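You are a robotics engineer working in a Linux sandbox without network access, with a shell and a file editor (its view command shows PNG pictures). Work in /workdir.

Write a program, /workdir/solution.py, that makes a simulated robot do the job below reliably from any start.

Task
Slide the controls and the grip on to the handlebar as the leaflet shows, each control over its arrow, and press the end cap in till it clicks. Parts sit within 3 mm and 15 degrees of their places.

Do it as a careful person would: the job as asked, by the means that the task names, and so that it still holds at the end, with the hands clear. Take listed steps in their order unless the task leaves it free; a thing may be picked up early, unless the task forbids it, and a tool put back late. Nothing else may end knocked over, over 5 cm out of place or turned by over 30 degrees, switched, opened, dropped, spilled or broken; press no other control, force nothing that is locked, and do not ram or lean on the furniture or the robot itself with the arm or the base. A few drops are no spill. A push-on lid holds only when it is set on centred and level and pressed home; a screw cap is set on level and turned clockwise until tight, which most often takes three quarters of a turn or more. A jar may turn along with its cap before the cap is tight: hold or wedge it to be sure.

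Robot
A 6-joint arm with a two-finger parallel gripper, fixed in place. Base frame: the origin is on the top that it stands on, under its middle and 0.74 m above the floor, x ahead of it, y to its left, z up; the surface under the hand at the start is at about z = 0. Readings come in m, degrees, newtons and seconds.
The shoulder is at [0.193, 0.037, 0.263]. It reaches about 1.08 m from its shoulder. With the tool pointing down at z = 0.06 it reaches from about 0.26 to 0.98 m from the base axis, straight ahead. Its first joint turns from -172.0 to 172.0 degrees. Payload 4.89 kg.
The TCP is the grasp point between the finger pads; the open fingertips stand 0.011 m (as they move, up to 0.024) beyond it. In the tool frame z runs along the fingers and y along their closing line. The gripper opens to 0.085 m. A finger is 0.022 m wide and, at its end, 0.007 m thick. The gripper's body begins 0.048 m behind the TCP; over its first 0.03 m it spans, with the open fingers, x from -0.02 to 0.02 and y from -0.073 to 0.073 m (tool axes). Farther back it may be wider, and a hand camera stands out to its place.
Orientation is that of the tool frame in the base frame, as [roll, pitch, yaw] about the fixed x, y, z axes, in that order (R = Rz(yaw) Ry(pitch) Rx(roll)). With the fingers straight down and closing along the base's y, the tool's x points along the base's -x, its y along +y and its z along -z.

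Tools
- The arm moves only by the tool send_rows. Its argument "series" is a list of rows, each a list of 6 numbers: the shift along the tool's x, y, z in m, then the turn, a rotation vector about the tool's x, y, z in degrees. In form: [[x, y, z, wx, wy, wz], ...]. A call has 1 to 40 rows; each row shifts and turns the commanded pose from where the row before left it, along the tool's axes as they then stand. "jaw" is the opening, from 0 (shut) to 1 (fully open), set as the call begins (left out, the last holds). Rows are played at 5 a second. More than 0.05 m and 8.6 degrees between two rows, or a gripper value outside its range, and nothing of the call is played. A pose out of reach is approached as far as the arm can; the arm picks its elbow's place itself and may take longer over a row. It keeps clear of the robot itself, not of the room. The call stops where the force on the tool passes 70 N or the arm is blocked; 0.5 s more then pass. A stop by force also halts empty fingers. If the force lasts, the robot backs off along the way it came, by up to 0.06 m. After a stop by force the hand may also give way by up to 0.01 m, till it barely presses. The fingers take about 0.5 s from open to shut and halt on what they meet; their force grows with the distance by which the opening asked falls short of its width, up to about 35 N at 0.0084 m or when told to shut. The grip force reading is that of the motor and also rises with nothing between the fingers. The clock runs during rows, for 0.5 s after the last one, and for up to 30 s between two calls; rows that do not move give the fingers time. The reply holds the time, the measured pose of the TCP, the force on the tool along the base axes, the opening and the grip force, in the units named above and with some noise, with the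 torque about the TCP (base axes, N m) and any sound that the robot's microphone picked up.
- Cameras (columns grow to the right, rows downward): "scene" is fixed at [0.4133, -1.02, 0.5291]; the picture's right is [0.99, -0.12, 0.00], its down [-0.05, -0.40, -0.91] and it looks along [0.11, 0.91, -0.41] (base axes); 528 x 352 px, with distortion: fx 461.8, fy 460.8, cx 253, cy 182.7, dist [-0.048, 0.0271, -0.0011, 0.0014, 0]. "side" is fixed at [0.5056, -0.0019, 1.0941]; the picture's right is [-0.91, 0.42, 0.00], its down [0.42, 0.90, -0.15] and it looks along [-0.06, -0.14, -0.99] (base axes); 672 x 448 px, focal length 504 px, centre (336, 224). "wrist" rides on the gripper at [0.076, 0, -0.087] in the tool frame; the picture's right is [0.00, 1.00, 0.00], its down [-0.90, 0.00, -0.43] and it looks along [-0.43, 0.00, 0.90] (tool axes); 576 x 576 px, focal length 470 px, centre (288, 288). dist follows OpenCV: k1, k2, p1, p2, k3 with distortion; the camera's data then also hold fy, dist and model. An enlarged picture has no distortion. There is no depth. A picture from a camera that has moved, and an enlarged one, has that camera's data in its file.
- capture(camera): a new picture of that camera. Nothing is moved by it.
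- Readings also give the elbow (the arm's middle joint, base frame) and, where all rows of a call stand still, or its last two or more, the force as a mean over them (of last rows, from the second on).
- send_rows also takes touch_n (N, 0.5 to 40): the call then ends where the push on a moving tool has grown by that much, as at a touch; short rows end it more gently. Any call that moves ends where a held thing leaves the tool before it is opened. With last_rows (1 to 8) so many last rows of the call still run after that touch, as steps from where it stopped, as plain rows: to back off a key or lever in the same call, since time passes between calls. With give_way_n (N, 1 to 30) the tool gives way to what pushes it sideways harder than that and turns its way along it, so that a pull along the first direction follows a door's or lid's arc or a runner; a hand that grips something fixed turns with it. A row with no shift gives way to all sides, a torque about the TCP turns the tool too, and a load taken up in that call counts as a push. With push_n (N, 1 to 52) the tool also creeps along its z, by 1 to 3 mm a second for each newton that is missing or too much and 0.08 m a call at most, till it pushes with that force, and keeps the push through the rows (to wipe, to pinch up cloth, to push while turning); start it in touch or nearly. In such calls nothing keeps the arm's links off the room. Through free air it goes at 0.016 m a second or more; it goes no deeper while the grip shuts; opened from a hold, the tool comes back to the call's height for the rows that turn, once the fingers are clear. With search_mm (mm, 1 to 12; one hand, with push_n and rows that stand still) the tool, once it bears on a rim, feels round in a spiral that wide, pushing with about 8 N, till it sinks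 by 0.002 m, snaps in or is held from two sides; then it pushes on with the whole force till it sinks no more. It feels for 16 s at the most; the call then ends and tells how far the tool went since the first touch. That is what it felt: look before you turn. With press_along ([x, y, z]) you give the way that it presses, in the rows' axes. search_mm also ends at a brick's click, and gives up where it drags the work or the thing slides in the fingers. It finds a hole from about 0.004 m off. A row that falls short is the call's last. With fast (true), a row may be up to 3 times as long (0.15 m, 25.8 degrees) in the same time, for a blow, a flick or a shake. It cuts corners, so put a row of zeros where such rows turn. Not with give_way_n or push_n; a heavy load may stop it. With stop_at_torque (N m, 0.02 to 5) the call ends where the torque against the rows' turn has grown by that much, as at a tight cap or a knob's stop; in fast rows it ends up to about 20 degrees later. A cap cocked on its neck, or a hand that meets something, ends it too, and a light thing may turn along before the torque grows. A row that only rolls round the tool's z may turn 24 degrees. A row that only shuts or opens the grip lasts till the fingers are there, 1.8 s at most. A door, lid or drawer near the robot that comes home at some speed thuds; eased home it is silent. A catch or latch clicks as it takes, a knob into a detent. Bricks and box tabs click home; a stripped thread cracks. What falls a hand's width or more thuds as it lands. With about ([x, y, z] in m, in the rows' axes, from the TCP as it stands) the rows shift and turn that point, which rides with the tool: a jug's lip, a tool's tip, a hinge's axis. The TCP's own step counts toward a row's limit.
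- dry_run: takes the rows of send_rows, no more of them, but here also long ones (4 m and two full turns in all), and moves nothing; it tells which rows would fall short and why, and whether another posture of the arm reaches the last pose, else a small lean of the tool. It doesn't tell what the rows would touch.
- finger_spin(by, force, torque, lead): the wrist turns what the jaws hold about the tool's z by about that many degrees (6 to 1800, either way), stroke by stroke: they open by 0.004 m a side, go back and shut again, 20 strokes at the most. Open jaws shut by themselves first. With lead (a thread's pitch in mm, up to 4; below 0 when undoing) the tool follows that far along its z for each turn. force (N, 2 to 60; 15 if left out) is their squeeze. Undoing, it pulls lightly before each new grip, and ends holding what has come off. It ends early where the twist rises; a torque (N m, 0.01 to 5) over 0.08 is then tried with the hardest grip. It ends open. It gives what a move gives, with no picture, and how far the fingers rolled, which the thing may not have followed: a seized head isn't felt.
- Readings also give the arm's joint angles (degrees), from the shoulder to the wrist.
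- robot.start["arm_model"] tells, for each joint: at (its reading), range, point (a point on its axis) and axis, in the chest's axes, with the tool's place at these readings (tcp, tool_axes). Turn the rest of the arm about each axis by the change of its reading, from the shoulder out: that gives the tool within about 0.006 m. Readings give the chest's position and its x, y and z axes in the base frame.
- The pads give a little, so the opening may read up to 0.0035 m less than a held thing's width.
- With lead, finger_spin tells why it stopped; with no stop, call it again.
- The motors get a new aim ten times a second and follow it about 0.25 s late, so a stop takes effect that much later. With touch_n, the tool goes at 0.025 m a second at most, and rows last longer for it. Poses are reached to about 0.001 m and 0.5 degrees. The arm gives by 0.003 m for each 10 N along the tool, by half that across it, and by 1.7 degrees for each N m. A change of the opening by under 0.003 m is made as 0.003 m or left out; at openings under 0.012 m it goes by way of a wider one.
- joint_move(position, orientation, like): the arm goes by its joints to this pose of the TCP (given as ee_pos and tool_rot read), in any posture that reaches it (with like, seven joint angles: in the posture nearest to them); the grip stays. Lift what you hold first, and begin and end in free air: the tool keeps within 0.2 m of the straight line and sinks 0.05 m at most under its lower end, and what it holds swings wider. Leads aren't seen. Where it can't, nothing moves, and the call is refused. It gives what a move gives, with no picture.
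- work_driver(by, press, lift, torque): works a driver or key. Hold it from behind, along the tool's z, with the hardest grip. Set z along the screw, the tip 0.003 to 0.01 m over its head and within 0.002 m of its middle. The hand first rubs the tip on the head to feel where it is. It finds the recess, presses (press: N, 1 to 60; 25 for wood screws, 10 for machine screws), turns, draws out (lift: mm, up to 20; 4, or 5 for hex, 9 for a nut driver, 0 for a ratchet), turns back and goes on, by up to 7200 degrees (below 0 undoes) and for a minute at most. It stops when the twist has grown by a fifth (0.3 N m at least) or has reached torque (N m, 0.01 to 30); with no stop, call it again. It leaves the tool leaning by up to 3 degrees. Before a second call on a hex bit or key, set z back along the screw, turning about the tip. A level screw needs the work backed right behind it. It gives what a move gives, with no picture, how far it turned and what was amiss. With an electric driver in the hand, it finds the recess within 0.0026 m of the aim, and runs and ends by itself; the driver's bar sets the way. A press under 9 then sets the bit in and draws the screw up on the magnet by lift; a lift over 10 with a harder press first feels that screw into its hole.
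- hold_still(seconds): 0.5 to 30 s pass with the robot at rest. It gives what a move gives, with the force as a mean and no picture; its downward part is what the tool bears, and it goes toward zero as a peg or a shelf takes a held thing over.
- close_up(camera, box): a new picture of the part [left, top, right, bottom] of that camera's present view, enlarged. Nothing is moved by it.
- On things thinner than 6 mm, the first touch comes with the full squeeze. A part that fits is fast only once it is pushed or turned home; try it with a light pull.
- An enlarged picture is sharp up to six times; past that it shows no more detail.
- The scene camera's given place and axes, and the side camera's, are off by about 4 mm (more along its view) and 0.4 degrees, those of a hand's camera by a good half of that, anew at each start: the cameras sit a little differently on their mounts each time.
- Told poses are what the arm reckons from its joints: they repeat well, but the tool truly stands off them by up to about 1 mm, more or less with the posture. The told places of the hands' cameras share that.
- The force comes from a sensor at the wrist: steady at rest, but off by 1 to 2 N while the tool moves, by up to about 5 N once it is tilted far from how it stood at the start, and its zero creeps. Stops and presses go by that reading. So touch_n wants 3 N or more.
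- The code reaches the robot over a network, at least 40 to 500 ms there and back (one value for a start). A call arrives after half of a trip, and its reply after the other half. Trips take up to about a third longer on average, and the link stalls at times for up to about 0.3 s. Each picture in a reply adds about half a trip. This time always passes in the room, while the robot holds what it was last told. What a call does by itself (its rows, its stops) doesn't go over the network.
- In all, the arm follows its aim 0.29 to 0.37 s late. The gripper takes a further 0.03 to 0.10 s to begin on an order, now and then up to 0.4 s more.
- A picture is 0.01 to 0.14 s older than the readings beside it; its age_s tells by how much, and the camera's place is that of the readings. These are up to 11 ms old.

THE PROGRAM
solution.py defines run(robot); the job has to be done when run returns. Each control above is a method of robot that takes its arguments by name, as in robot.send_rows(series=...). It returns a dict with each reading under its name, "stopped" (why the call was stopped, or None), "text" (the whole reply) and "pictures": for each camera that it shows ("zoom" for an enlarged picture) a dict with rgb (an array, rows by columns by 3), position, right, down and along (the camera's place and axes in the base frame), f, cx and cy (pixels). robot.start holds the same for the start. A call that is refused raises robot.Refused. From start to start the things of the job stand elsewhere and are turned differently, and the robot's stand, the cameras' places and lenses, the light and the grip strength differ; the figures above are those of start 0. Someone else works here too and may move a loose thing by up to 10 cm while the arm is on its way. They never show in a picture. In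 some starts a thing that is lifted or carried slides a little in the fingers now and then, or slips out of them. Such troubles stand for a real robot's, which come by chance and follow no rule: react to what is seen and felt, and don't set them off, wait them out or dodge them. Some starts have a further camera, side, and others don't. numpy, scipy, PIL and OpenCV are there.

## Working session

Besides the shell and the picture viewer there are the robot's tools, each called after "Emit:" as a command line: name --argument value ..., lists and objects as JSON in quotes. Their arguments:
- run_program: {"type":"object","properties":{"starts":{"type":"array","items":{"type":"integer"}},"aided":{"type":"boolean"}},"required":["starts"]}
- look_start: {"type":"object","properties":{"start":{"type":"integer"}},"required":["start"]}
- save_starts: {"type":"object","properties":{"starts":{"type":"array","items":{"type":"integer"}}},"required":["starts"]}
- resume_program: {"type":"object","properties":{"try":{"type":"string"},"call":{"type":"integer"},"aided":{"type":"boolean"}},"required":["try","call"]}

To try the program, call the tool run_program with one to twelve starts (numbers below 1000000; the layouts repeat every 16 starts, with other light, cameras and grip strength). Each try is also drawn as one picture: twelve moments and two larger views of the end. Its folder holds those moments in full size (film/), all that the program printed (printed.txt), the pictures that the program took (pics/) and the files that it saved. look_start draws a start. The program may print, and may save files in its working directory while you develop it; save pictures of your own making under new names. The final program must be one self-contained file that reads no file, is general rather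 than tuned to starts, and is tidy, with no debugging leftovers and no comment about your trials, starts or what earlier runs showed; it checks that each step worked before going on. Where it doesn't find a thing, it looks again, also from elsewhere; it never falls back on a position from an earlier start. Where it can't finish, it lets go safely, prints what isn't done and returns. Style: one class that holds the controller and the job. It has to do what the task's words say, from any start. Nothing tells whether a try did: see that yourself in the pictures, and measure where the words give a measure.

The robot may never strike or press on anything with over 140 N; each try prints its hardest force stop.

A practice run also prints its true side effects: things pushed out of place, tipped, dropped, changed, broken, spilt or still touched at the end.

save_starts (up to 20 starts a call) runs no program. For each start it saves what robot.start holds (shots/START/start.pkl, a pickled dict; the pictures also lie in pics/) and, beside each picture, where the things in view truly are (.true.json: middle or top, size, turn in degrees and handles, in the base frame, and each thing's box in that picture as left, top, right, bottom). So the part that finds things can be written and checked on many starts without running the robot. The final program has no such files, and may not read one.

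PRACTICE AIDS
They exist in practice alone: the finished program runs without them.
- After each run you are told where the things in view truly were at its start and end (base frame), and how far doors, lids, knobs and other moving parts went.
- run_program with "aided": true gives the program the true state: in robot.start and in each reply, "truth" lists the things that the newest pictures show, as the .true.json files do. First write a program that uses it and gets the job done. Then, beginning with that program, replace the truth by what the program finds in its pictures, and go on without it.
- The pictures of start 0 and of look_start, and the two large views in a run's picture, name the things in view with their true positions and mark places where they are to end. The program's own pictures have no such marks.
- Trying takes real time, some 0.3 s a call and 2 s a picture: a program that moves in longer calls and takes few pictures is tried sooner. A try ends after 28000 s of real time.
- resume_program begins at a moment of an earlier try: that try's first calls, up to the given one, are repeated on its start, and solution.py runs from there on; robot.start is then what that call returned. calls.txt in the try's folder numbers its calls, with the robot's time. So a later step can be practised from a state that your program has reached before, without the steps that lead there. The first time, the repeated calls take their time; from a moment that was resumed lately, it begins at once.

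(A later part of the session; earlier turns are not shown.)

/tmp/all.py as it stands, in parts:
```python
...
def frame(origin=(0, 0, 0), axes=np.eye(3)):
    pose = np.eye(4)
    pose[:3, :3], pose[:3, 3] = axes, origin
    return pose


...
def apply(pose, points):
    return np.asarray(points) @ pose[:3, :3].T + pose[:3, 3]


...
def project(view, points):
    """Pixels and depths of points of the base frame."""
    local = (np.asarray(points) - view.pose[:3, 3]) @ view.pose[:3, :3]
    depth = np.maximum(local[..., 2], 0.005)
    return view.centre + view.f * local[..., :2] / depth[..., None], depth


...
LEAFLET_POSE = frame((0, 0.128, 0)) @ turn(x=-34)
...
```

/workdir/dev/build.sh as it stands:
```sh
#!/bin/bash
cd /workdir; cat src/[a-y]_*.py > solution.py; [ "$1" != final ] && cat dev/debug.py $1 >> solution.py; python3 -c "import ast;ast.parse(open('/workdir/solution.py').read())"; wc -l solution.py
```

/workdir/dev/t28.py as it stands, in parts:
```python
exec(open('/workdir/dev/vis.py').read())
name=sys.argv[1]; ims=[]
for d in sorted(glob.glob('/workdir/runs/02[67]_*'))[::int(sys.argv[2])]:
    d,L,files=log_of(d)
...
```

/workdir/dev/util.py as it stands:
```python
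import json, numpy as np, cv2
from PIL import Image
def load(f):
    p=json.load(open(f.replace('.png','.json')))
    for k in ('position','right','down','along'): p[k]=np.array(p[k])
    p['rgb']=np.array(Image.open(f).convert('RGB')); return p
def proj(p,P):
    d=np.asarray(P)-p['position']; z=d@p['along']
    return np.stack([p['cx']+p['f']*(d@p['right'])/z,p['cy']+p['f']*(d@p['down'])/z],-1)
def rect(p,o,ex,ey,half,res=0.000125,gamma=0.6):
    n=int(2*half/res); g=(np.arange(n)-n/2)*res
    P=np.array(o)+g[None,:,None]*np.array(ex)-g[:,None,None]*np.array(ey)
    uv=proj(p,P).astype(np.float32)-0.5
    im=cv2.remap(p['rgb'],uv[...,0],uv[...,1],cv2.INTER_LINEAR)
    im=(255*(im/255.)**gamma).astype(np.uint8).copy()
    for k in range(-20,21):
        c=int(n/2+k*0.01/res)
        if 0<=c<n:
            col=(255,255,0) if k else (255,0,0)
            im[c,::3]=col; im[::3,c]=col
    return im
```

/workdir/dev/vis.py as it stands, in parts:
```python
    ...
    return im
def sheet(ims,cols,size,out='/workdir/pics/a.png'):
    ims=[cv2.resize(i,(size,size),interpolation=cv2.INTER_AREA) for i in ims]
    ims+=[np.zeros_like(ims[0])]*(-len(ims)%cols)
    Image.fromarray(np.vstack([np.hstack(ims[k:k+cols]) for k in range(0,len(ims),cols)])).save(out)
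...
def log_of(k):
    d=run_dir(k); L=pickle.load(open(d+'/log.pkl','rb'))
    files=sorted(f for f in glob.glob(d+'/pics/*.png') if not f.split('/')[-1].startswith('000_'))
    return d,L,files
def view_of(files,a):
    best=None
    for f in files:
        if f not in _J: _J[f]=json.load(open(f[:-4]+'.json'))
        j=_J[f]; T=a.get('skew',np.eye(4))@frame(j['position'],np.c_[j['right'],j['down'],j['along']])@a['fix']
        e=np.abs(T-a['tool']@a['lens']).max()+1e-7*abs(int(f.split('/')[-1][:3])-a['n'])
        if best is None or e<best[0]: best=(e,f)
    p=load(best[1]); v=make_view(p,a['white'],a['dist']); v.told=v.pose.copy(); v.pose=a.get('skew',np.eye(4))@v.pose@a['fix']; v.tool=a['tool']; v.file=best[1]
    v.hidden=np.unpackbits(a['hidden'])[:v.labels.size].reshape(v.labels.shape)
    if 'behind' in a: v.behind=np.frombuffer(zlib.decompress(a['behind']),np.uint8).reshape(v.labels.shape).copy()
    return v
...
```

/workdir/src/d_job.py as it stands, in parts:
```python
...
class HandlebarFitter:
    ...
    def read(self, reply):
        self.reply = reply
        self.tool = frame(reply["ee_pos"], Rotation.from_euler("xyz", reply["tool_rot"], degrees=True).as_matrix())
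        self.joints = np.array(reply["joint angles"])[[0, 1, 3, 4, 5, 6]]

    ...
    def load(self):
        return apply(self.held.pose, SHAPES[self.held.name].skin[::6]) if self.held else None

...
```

```bash
cd /workdir; cut -c1-190 runs/029_start25/full.txt | grep -v "^    #.*n[0-9]*  p.*w85" | head -90
```

```text
  FIT display call 0 t 622.4
SEAT display shares [0.71] [-0.2, -0.3, -0.4] yaw -0.5 up [-0.2, -0.3] tilt 0.3  (9s)
  FIT bell call 4 t 629.3
SEAT bell shares [0.8] [0.2, 0.4, -0.6] yaw -1.5 up [-0.9, 0.3] tilt 0.9  (9s)
  FIT lever call 8 t 638.2
SEAT lever shares [0.79] [-0.0, 1.6, -1.1] yaw -2.2 up [1.5, 0.9] tilt 1.8  (9s)
  FIT throttle call 12 t 649.0
SEAT throttle shares [0.81] [0.1, -0.5, -0.2] yaw 4.4 up [0.1, -0.0] tilt 0.1  (8s)
same [440.4, -335.3, 0.0] yaw -179.9 up [0.0, 0.0] tilt 0.0
refound [440.7, -335.4, 0.0] yaw -180.0 up [0.0, 0.0] tilt 0.0 [440.4, -335.3, 0.0] yaw -179.9 up [0.0, 0.0] tilt 0.0
TURN bell w 34 lean 45 [0.0, 0.0, -0.6] yaw -10.6 up [-0.0, 0.0] tilt 0.0 (4s)
    #29 t681 n4 {'jaw': 0.49} p[429.7, -490.7, 370.4] F[-0.2, 0.8, 0.4] w42.0   
    #30 t684 n12  p[531.9, -337.8, 135.6] F[0.8, 1.1, 1.2] w42.0   
    #31 t685 n3  p[531.8, -338.0, 135.8] F[1.0, 1.3, 1.4] w42.0   
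    #32 t686 n2  p[515.0, -337.2, 119.3] F[1.3, 1.4, 1.7] w42.0   
    #33 t689 n10 {'touch_n': 6.0} p[489.8, -336.9, 93.5] F[1.2, 1.3, 1.5] w42.0   
    #34 t691 n4 {'jaw': 0.0} p[489.9, -337.0, 93.6] F[1.2, 1.0, 2.1] w33.3   
    #35 t692 n5 {'touch_n': 12.0} p[488.3, -323.4, 93.9] F[2.6, 1.1, 0.6] w33.3   
    #36 t694 n4 {'jaw': 0.49} p[488.3, -323.4, 93.9] F[1.0, 1.4, 0.5] w42.0   
    #37 t696 n7  p[529.5, -312.9, 136.6] F[0.9, 1.4, 0.7] w42.0   
TURN display w 42 lean 45 [-0.0, -0.0, -0.4] yaw 15.1 up [-0.0, 0.0] tilt 0.0 (3s)
    #38 t701 n4 {'jaw': 0.59} p[529.4, -312.8, 136.6] F[0.8, 1.2, 0.6] w50.0   
    #39 t705 n15  p[440.9, -255.3, 120.4] F[-0.7, 1.0, -0.8] w50.0   
    #40 t706 n3  p[440.9, -255.3, 120.5] F[-0.5, 0.8, -0.5] w50.0   
    #41 t707 n2  p[441.0, -272.0, 104.2] F[-0.4, 1.1, -1.3] w50.0   
    #42 t710 n10 {'touch_n': 6.0} p[440.9, -297.1, 78.9] F[-0.1, 0.9, -1.1] w50.0   
    #43 t711 n4 {'jaw': 0.0} p[440.9, -297.1, 79.0] F[0.2, 0.9, -0.7] w42.0   
    #44 t713 n3 {'touch_n': 12.0} p[444.8, -297.7, 79.0] F[0.1, 0.3, -0.8] w42.0   
    #45 t715 n4 {'jaw': 0.59} p[444.8, -297.7, 79.0] F[-0.2, 1.4, -1.2] w50.0   
    #46 t717 n7  p[449.4, -255.3, 120.9] F[0.3, 0.7, -0.9] w50.0   
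  FIT display call 46 t 716.8
    #47 t724 n32  p[518.6, -249.4, 205.2] F[0.3, 0.7, 0.3] w50.0   
    #48 t726 n4 {'jaw': 1.0} p[518.7, -249.5, 205.1] F[-0.2, 0.8, 0.4] w85.1   
SEAT display shares [0.62, 0.0, 0.0, 0.0, 0.0, 0.0] [-0.2, 0.0, 0.5] yaw -7.0 up [-0.4, -0.1] tilt 0.4  (22s)
  FIT bell call 55 t 737.4
    #56 t744 n23  p[543.2, -388.9, 220.4] F[0.4, 0.9, 1.7] w84.7   
SEAT bell shares [0.81] [-0.3, -0.5, -0.4] yaw 2.8 up [-0.8, 0.4] tilt 0.9  (10s)
  FIT lever call 59 t 747.6
    #60 t756 n32  p[361.9, -420.7, 232.8] F[-0.7, 0.0, 0.0] w84.7   
    #62 t758 n9  p[475.2, -446.1, 232.2] F[0.2, 0.2, 1.1] w84.7   
SEAT lever shares [0.75] [0.7, -0.7, 0.3] yaw 4.1 up [0.5, -0.4] tilt 0.6  (10s)
  FIT throttle call 63 t 758.3
    #64 t763 n20  p[355.1, -257.0, 252.7] F[-0.8, -0.4, -0.3] w84.7   
    #66 t767 n13  p[362.0, -421.0, 253.4] F[-0.4, 0.1, 0.2] w84.7   
SEAT throttle shares [0.8] [0.3, -0.0, -0.1] yaw 8.8 up [0.1, 0.3] tilt 0.3  (9s)
TURN throttle w 39 lean 53 [-0.0, 0.0, -0.1] yaw 0.0 up [-0.0, 0.0] tilt 0.0 (2s)
    #68 t771 n4 {'jaw': 0.55} p[362.1, -420.9, 253.4] F[-0.5, -0.1, 0.4] w46.7   
    #69 t777 n29  p[383.8, -344.0, 164.2] F[-0.4, -0.3, -1.0] w46.7   
    #70 t779 n3  p[383.9, -344.1, 164.4] F[-0.7, -0.2, -1.1] w46.7   
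    #71 t780 n2  p[401.9, -341.3, 149.3] F[-1.2, -0.1, -1.1] w46.7   
    #72 t782 n9 {'touch_n': 6.0} p[430.6, -337.2, 126.9] F[-1.0, -0.2, -1.0] w46.7   
    #73 t784 n4 {'jaw': 0.0} p[430.5, -337.2, 127.0] F[-1.1, 0.2, -0.6] w38.8   
    #74 t785 n4 {'touch_n': 12.0} p[430.4, -335.5, 127.2] F[-0.5, 0.2, -1.1] w38.8   
    #75 t787 n4 {'jaw': 0.55} p[430.2, -335.5, 127.1] F[-0.8, -0.1, -1.3] w46.7   
    #76 t789 n7  p[383.1, -334.9, 163.2] F[-0.7, -0.1, -1.5] w46.7   
    #77 t796 n25  p[354.4, -256.7, 254.0] F[-1.2, 0.5, -0.5] w46.7   
    #78 t798 n4 {'jaw': 1.0} p[354.4, -256.7, 254.0] F[-1.1, 0.5, -0.4] w85.1   
SEAT throttle shares [0.78] [0.3, -0.1, 0.6] yaw -0.2 up [-0.4, 0.2] tilt 0.5  (13s)
```

```bash
cd /workdir; bash dev/build.sh
```

```text
1842 solution.py
```

Emit:
run_program --starts '[32,22,23,26,27,29]'

```text
start 32: the program ran to its end; ended at 774 s after 353 calls; force stops 0; side effects: none; picture: runs/030_start32/film.png
truly, at the start (base frame, m): clip-on display middle [0.342, -0.015, 0.026], turned 90.0 degrees; bike bell middle [0.594, -0.356, 0.022], turned -163.0 degrees; cut-out brake lever middle [0.416, 0.06, 0.073], turned 102.0 degrees; blue paddle throttle middle [0.701, -0.386, 0.02], turned -98.0 degrees; grip collar middle [0.722, -0.07, 0.005], turned -52.0 degrees; rubber grip middle [0.828, -0.302, 0.054], turned -123.0 degrees; bar end cap middle [0.648, -0.233, 0.021], turned 125.0 degrees; handlebar leaflet middle [0.524, 0.22, 0.133], turned -46.0 degrees; handlebar stand middle [0.562, -0.159, 0.118], turned -45.0 degrees; handlebar kit board middle [0.555, -0.166, 0.005], turned -45.0 degrees
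truly, at the end (base frame, m): clip-on display middle [0.557, -0.165, 0.066], turned -45.0 degrees; bike bell middle [0.55, -0.147, 0.082], turned -135.0 degrees; cut-out brake lever middle [0.578, -0.141, 0.147], turned 134.0 degrees; blue paddle throttle middle [0.574, -0.169, 0.114], turned 50.0 degrees; grip collar middle [0.563, -0.159, 0.13], turned -66.0 degrees; rubber grip middle [0.563, -0.159, 0.18], turned -170.0 degrees; bar end cap middle [0.563, -0.159, 0.224], turned -178.0 degrees; handlebar stand middle [0.563, -0.159, 0.118], turned -45.0 degrees; handlebar kit board middle [0.555, -0.166, 0.005], turned -45.0 degrees; handlebar leaflet middle [0.524, 0.22, 0.133], turned -46.0 degrees
display: the arm didn't arrive (stopped in row 14: the held thing left the tool; the commanded pose is now the measured one)
throttle: it isn't in the fingers as it should be
All parts are at their places.
END real 1031 cpu 69 calls 353 pictures 109 sim 773.3

start 22: the program ran to its end; ended at 721 s after 326 calls; force stops 0; side effects: none; picture: runs/030_start22/film.png
truly, at the start (base frame, m): clip-on display middle [0.494, -0.058, 0.026], turned 34.0 degrees; bike bell middle [0.576, -0.288, 0.022], turned 177.0 degrees; cut-out brake lever middle [0.393, 0.013, 0.073], turned 38.0 degrees; blue paddle throttle middle [0.772, -0.349, 0.02], turned 4.0 degrees; grip collar middle [0.73, -0.053, 0.005], turned 88.0 degrees; rubber grip middle [0.708, -0.262, 0.054], turned 168.0 degrees; bar end cap middle [0.804, -0.129, 0.012], turned -60.0 degrees; handlebar stand middle [0.598, -0.124, 0.118], turned -45.0 degrees; handlebar leaflet middle [0.567, 0.245, 0.133], turned -45.0 degrees; handlebar kit board middle [0.59, -0.131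, 0.005], turned -45.0 degrees
truly, at the end (base frame, m): clip-on display middle [0.593, -0.129, 0.066], turned -45.0 degrees; bike bell middle [0.586, -0.11, 0.082], turned -140.0 degrees; cut-out brake lever middle [0.614, -0.106, 0.147], turned 133.0 degrees; blue paddle throttle middle [0.609, -0.134, 0.114], turned 45.0 degrees; grip collar middle [0.598, -0.124, 0.13], turned 135.0 degrees; rubber grip middle [0.598, -0.124, 0.18], turned 156.0 degrees; bar end cap middle [0.597, -0.124, 0.225], turned 27.0 degrees; handlebar stand middle [0.598, -0.124, 0.118], turned -45.0 degrees; handlebar kit board middle [0.591, -0.131, 0.005], turned -45.0 degrees; handlebar leaflet middle [0.567, 0.245, 0.133], turned -45.0 degrees
All parts are at their places.
END real 918 cpu 59 calls 326 pictures 93 sim 720.8

start 23: the program ran to its end; ended at 603 s after 297 calls; force stops 0; side effects: none; picture: runs/030_start23/film.png
truly, at the start (base frame, m): clip-on display middle [0.61, -0.275, 0.026], turned -4.0 degrees; bike bell middle [0.324, -0.225, 0.022], turned 90.0 degrees; cut-out brake lever middle [0.678, -0.361, 0.073], turned -17.0 degrees; blue paddle throttle middle [0.205, -0.2, 0.019], turned 162.0 degrees; grip collar middle [0.351, -0.498, 0.005], turned -174.0 degrees; rubber grip middle [0.191, -0.434, 0.054], turned -83.0 degrees; bar end cap middle [0.291, -0.468, 0.012], turned -79.0 degrees; handlebar stand middle [0.44, -0.335, 0.118], turned -180.0 degrees; handlebar kit board middle [0.44, -0.325, 0.005], turned -180.0 degrees
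truly, at the end (base frame, m): clip-on display middle [0.44, -0.328, 0.066], turned 180.0 degrees; bike bell middle [0.458, -0.336, 0.082], turned 88.0 degrees; cut-out brake lever middle [0.442, -0.359, 0.147], turned 0.0 degrees; blue paddle throttle middle [0.425, -0.336, 0.114], turned -87.0 degrees; grip collar middle [0.44, -0.335, 0.13], turned 96.0 degrees; rubber grip middle [0.44, -0.335, 0.18], turned -143.0 degrees; bar end cap middle [0.44, -0.335, 0.224], turned -123.0 degrees; handlebar stand middle [0.44, -0.335, 0.118], turned 180.0 degrees; handlebar kit board middle [0.44, -0.325, 0.005], turned -180.0 degrees; handlebar leaflet middle [0.713, -0.569, 0.133], turned 179.0 degrees
All parts are at their places.
END real 810 cpu 58 calls 297 pictures 90 sim 602.9

start 26: the program ran to its end; ended at 637 s after 303 calls; force stops 0; side effects: none; picture: runs/030_start26/film.png
truly, at the start (base frame, m): clip-on display middle [0.307, -0.318, 0.026], turned -59.0 degrees; bike bell middle [0.179, -0.537, 0.018], turned -60.0 degrees; cut-out brake lever middle [0.314, -0.169, 0.073], turned -97.0 degrees; blue paddle throttle middle [0.182, -0.758, 0.016], turned 152.0 degrees; grip collar middle [0.429, -0.33, 0.014], turned -115.0 degrees; rubber grip middle [0.304, -0.59, 0.054], turned 164.0 degrees; bar end cap middle [0.361, -0.654, 0.021], turned -85.0 degrees; handlebar leaflet middle [0.575, -0.16, 0.133], turned -92.0 degrees; handlebar stand middle [0.335, -0.46, 0.118], turned -90.0 degrees; handlebar kit board middle [0.325, -0.46, 0.005], turned -90.0 degrees
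truly, at the end (base frame, m): clip-on display middle [0.328, -0.46, 0.066], turned -91.0 degrees; bike bell middle [0.335, -0.442, 0.082], turned 179.0 degrees; cut-out brake lever middle [0.359, -0.458, 0.147], turned 89.0 degrees; blue paddle throttle middle [0.335, -0.475, 0.114], turned 1.0 degrees; grip collar middle [0.335, -0.46, 0.13], turned -23.0 degrees; rubber grip middle [0.335, -0.46, 0.18], turned 98.0 degrees; bar end cap middle [0.335, -0.46, 0.224], turned 176.0 degrees; handlebar stand middle [0.335, -0.46, 0.118], turned -90.0 degrees; handlebar kit board middle [0.325, -0.46, 0.005], turned -90.0 degrees; handlebar leaflet middle [0.575, -0.16, 0.133], turned -92.0 degrees
All parts are at their places.
END real 869 cpu 61 calls 303 pictures 91 sim 636.5

start 27: the program ran to its end; ended at 753 s after 361 calls; force stops 0; side effects: none; picture: runs/030_start27/film.png
truly, at the start (base frame, m): clip-on display middle [0.453, 0.071, 0.026], turned 84.0 degrees; bike bell middle [0.472, -0.291, 0.013], turned 40.0 degrees; cut-out brake lever middle [0.325, -0.01, 0.073], turned 90.0 degrees; blue paddle throttle middle [0.658, -0.416, 0.02], turned 5.0 degrees; grip collar middle [0.501, 0.019, 0.014], turned -46.0 degrees; rubber grip middle [0.738, -0.313, 0.054], turned -127.0 degrees; bar end cap middle [0.662, -0.055, 0.012], turned 100.0 degrees; handlebar leaflet middle [0.544, 0.195, 0.133], turned -43.0 degrees
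truly, at the end (base frame, m): clip-on display middle [0.557, -0.164, 0.066], turned -45.0 degrees; bike bell middle [0.55, -0.147, 0.082], turned -135.0 degrees; cut-out brake lever middle [0.578, -0.14, 0.147], turned 135.0 degrees; blue paddle throttle middle [0.573, -0.169, 0.114], turned 48.0 degrees; grip collar middle [0.562, -0.159, 0.13], turned 23.0 degrees; rubber grip middle [0.562, -0.159, 0.18], turned -170.0 degrees; bar end cap middle [0.562, -0.159, 0.224], turned 130.0 degrees; handlebar stand middle [0.562, -0.159, 0.118], turned -45.0 degrees; handlebar kit board middle [0.555, -0.166, 0.005], turned -45.0 degrees; handlebar leaflet middle [0.544, 0.195, 0.133], turned -43.0 degrees
display: it isn't where it was
All parts are at their places.
END real 984 cpu 70 calls 361 pictures 104 sim 753.0

start 29: the program ran to its end; ended at 728 s after 341 calls; force stops 0; side effects: none; picture: runs/030_start29/film.png
truly, at the start (base frame, m): clip-on display middle [0.621, -0.261, 0.026], turned -80.0 degrees; bike bell middle [0.419, -0.166, 0.013], turned -1.0 degrees; cut-out brake lever middle [0.705, -0.41, 0.073], turned 144.0 degrees; blue paddle throttle middle [0.178, -0.199, 0.018], turned -110.0 degrees; grip collar middle [0.6, -0.364, 0.014], turned -29.0 degrees; rubber grip middle [0.185, -0.349, 0.054], turned -15.0 degrees; bar end cap middle [0.357, -0.529, 0.012], turned 121.0 degrees
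truly, at the end (base frame, m): clip-on display middle [0.44, -0.328, 0.066], turned 179.0 degrees; bike bell middle [0.458, -0.335, 0.082], turned 90.0 degrees; cut-out brake lever middle [0.442, -0.36, 0.147], turned -1.0 degrees; blue paddle throttle middle [0.425, -0.337, 0.114], turned -86.0 degrees; grip collar middle [0.44, -0.336, 0.13], turned -26.0 degrees; rubber grip middle [0.44, -0.335, 0.18], turned -68.0 degrees; bar end cap middle [0.44, -0.336, 0.225], turned -77.0 degrees; handlebar stand middle [0.44, -0.335, 0.118], turned -180.0 degrees; handlebar kit board middle [0.44, -0.325, 0.004], turned -180.0 degrees; handlebar leaflet middle [0.737, -0.578, 0.133], turned -179.0 degrees
All parts are at their places.
END real 1006 cpu 69 calls 341 pictures 96 sim 727.6
```

```bash
cd /workdir; cat > dev/t29.py <<'EOF'
exec(open('/workdir/dev/vis.py').read())
ims=[]
for d in sorted(glob.glob('/workdir/runs/02[67]_*')+glob.glob('/workdir/runs/030_*')):
    d,L,files=log_of(d); kit=L[0]['stand']; P=kit@LEAFLET_POSE
    u,w=np.meshgrid(np.linspace(-.56,-.0,840),np.linspace(.34,-0.01,525))
    pts=apply(P,np.dstack([u,0*u+.01,w])); out=np.zeros((525,840,3),np.uint8); best=np.zeros((525,840))
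    cand=[]
    for f in sorted(glob.glob(d+'/pics/*.png')):
        j=json.load(open(f[:-4]+'.json'))
        if 'f' not in j: continue
        v=SimpleNamespace(pose=frame(j['position'],np.c_[j['right'],j['down'],j['along']]),f=j['f'],centre=np.array([j['cx'],j['cy']]))
        px,dep=project(v,pts[::20,::20]); S=Image.open(f).size; ins=np.all((px>0)&(px<S),axis=-1)&(dep>.05)
        ray=v.pose[:3,3]-pts[260,420]; face=-(ray/norm(ray))@P[:3,1]
        cand.append((ins.mean()**3*min(v.f,700)/norm(ray)*max(face,0),f,v))
    _,f,v=max(cand,key=lambda c:c[0]); im=np.array(Image.open(f).convert('RGB'))
    o=cv2.remap(im,project(v,pts)[0].astype(np.float32),None,cv2.INTER_CUBIC); o=np.clip(o*(235/np.percentile(o,95)),0,255).astype(np.uint8)
    cv2.putText(o,d[-7:],(5,25),0,1,(255,0,0),2); ims.append(cv2.resize(o,(640,400),interpolation=cv2.INTER_AREA))
ims=ims[:12]
Image.fromarray(np.vstack([np.hstack(ims[k:k+3]) for k in range(0,12,3)])).save('pics/a.png')
EOF
python3 dev/t29.py
```

```text
(no output)
```

View /workdir/pics/a.png

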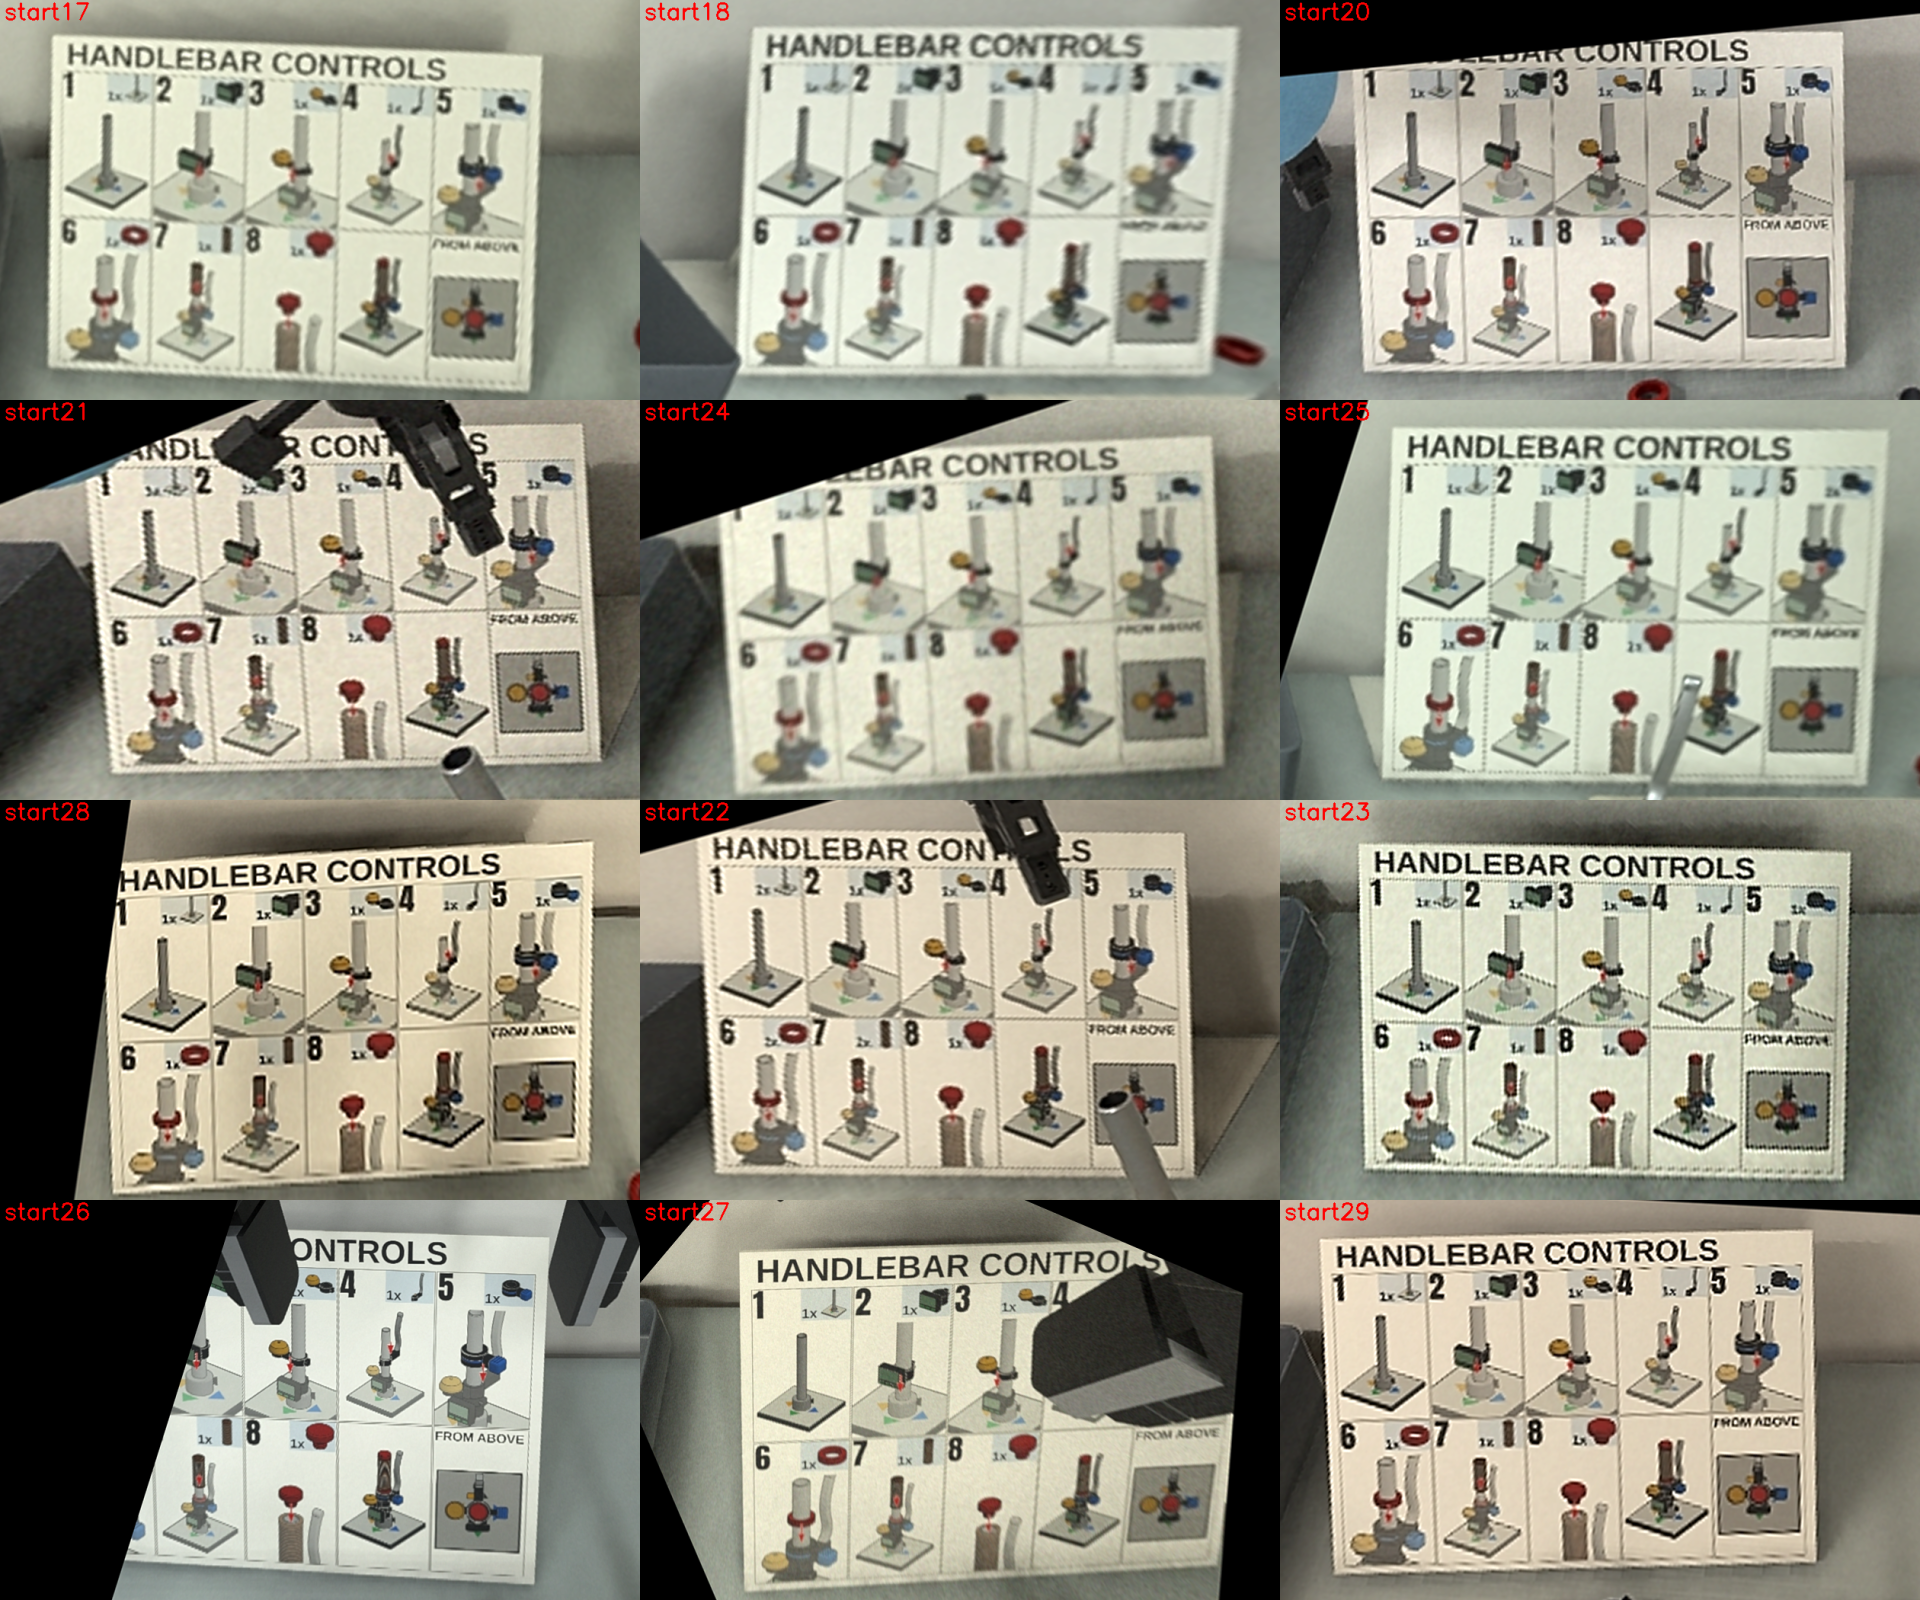

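```bash
cd /workdir; ls; ls src dev; wc -l src/*; cat dev/build.sh; ls runs | tail -20
```

```text
dev
pics
runs
shots
solution.py
src
start0
dev:
b1.py
b2.py
b3.py
b4.py
base.py
build.sh
bundle.py
c1.py
c2.py
debug.py
e1.py
e10.py
e11.py
e12.py
e13.py
e14.py
e15.py
e16.py
e17.py
e18.py
e19.py
e2.py
e20.py
e3.py
e4.py
e5.py
e6.py
e7.py
e8.py
e9.py
ed.py
kin.py
lay.py
mont.py
ov.py
pall.sh
r1.py
raw.py
rbase.py
t1.py
t10.py
t11.py
t12.py
t13.py
t14.py
t15.py
t16.py
t17.py
t18.py
t19.py
t2.py
t20.py
t21.py
t22.py
t23.py
t24.py
t25.py
t26.py
t27.py
t28.py
t29.py
t3.py
t4.py
t5.py
t6.py
t7.py
t8.py
t9.py
util.py
vis.py
x.sh
x1.py
x2.py
x3.py
x4.py
x5.py
x6.py
xbase.py

src:
a_geom.py
b_vision.py
c_arm.py
d_job.py
e_job.py
  199 src/a_geom.py
  301 src/b_vision.py
  197 src/c_arm.py
  376 src/d_job.py
  661 src/e_job.py
 1734 total
#!/bin/bash
cd /workdir; cat src/[a-y]_*.py > solution.py; [ "$1" != final ] && cat dev/debug.py $1 >> solution.py; python3 -c "import ast;ast.parse(open('/workdir/solution.py').read())"; wc -l solution.py
023_start0
023_start3
024_start0
025_start0
025_start3
026_start17
026_start18
026_start20
027_start21
027_start24
027_start25
027_start28
028_start25
029_start25
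030_start22
030_start23
030_start26
030_start27
030_start29
030_start32
```

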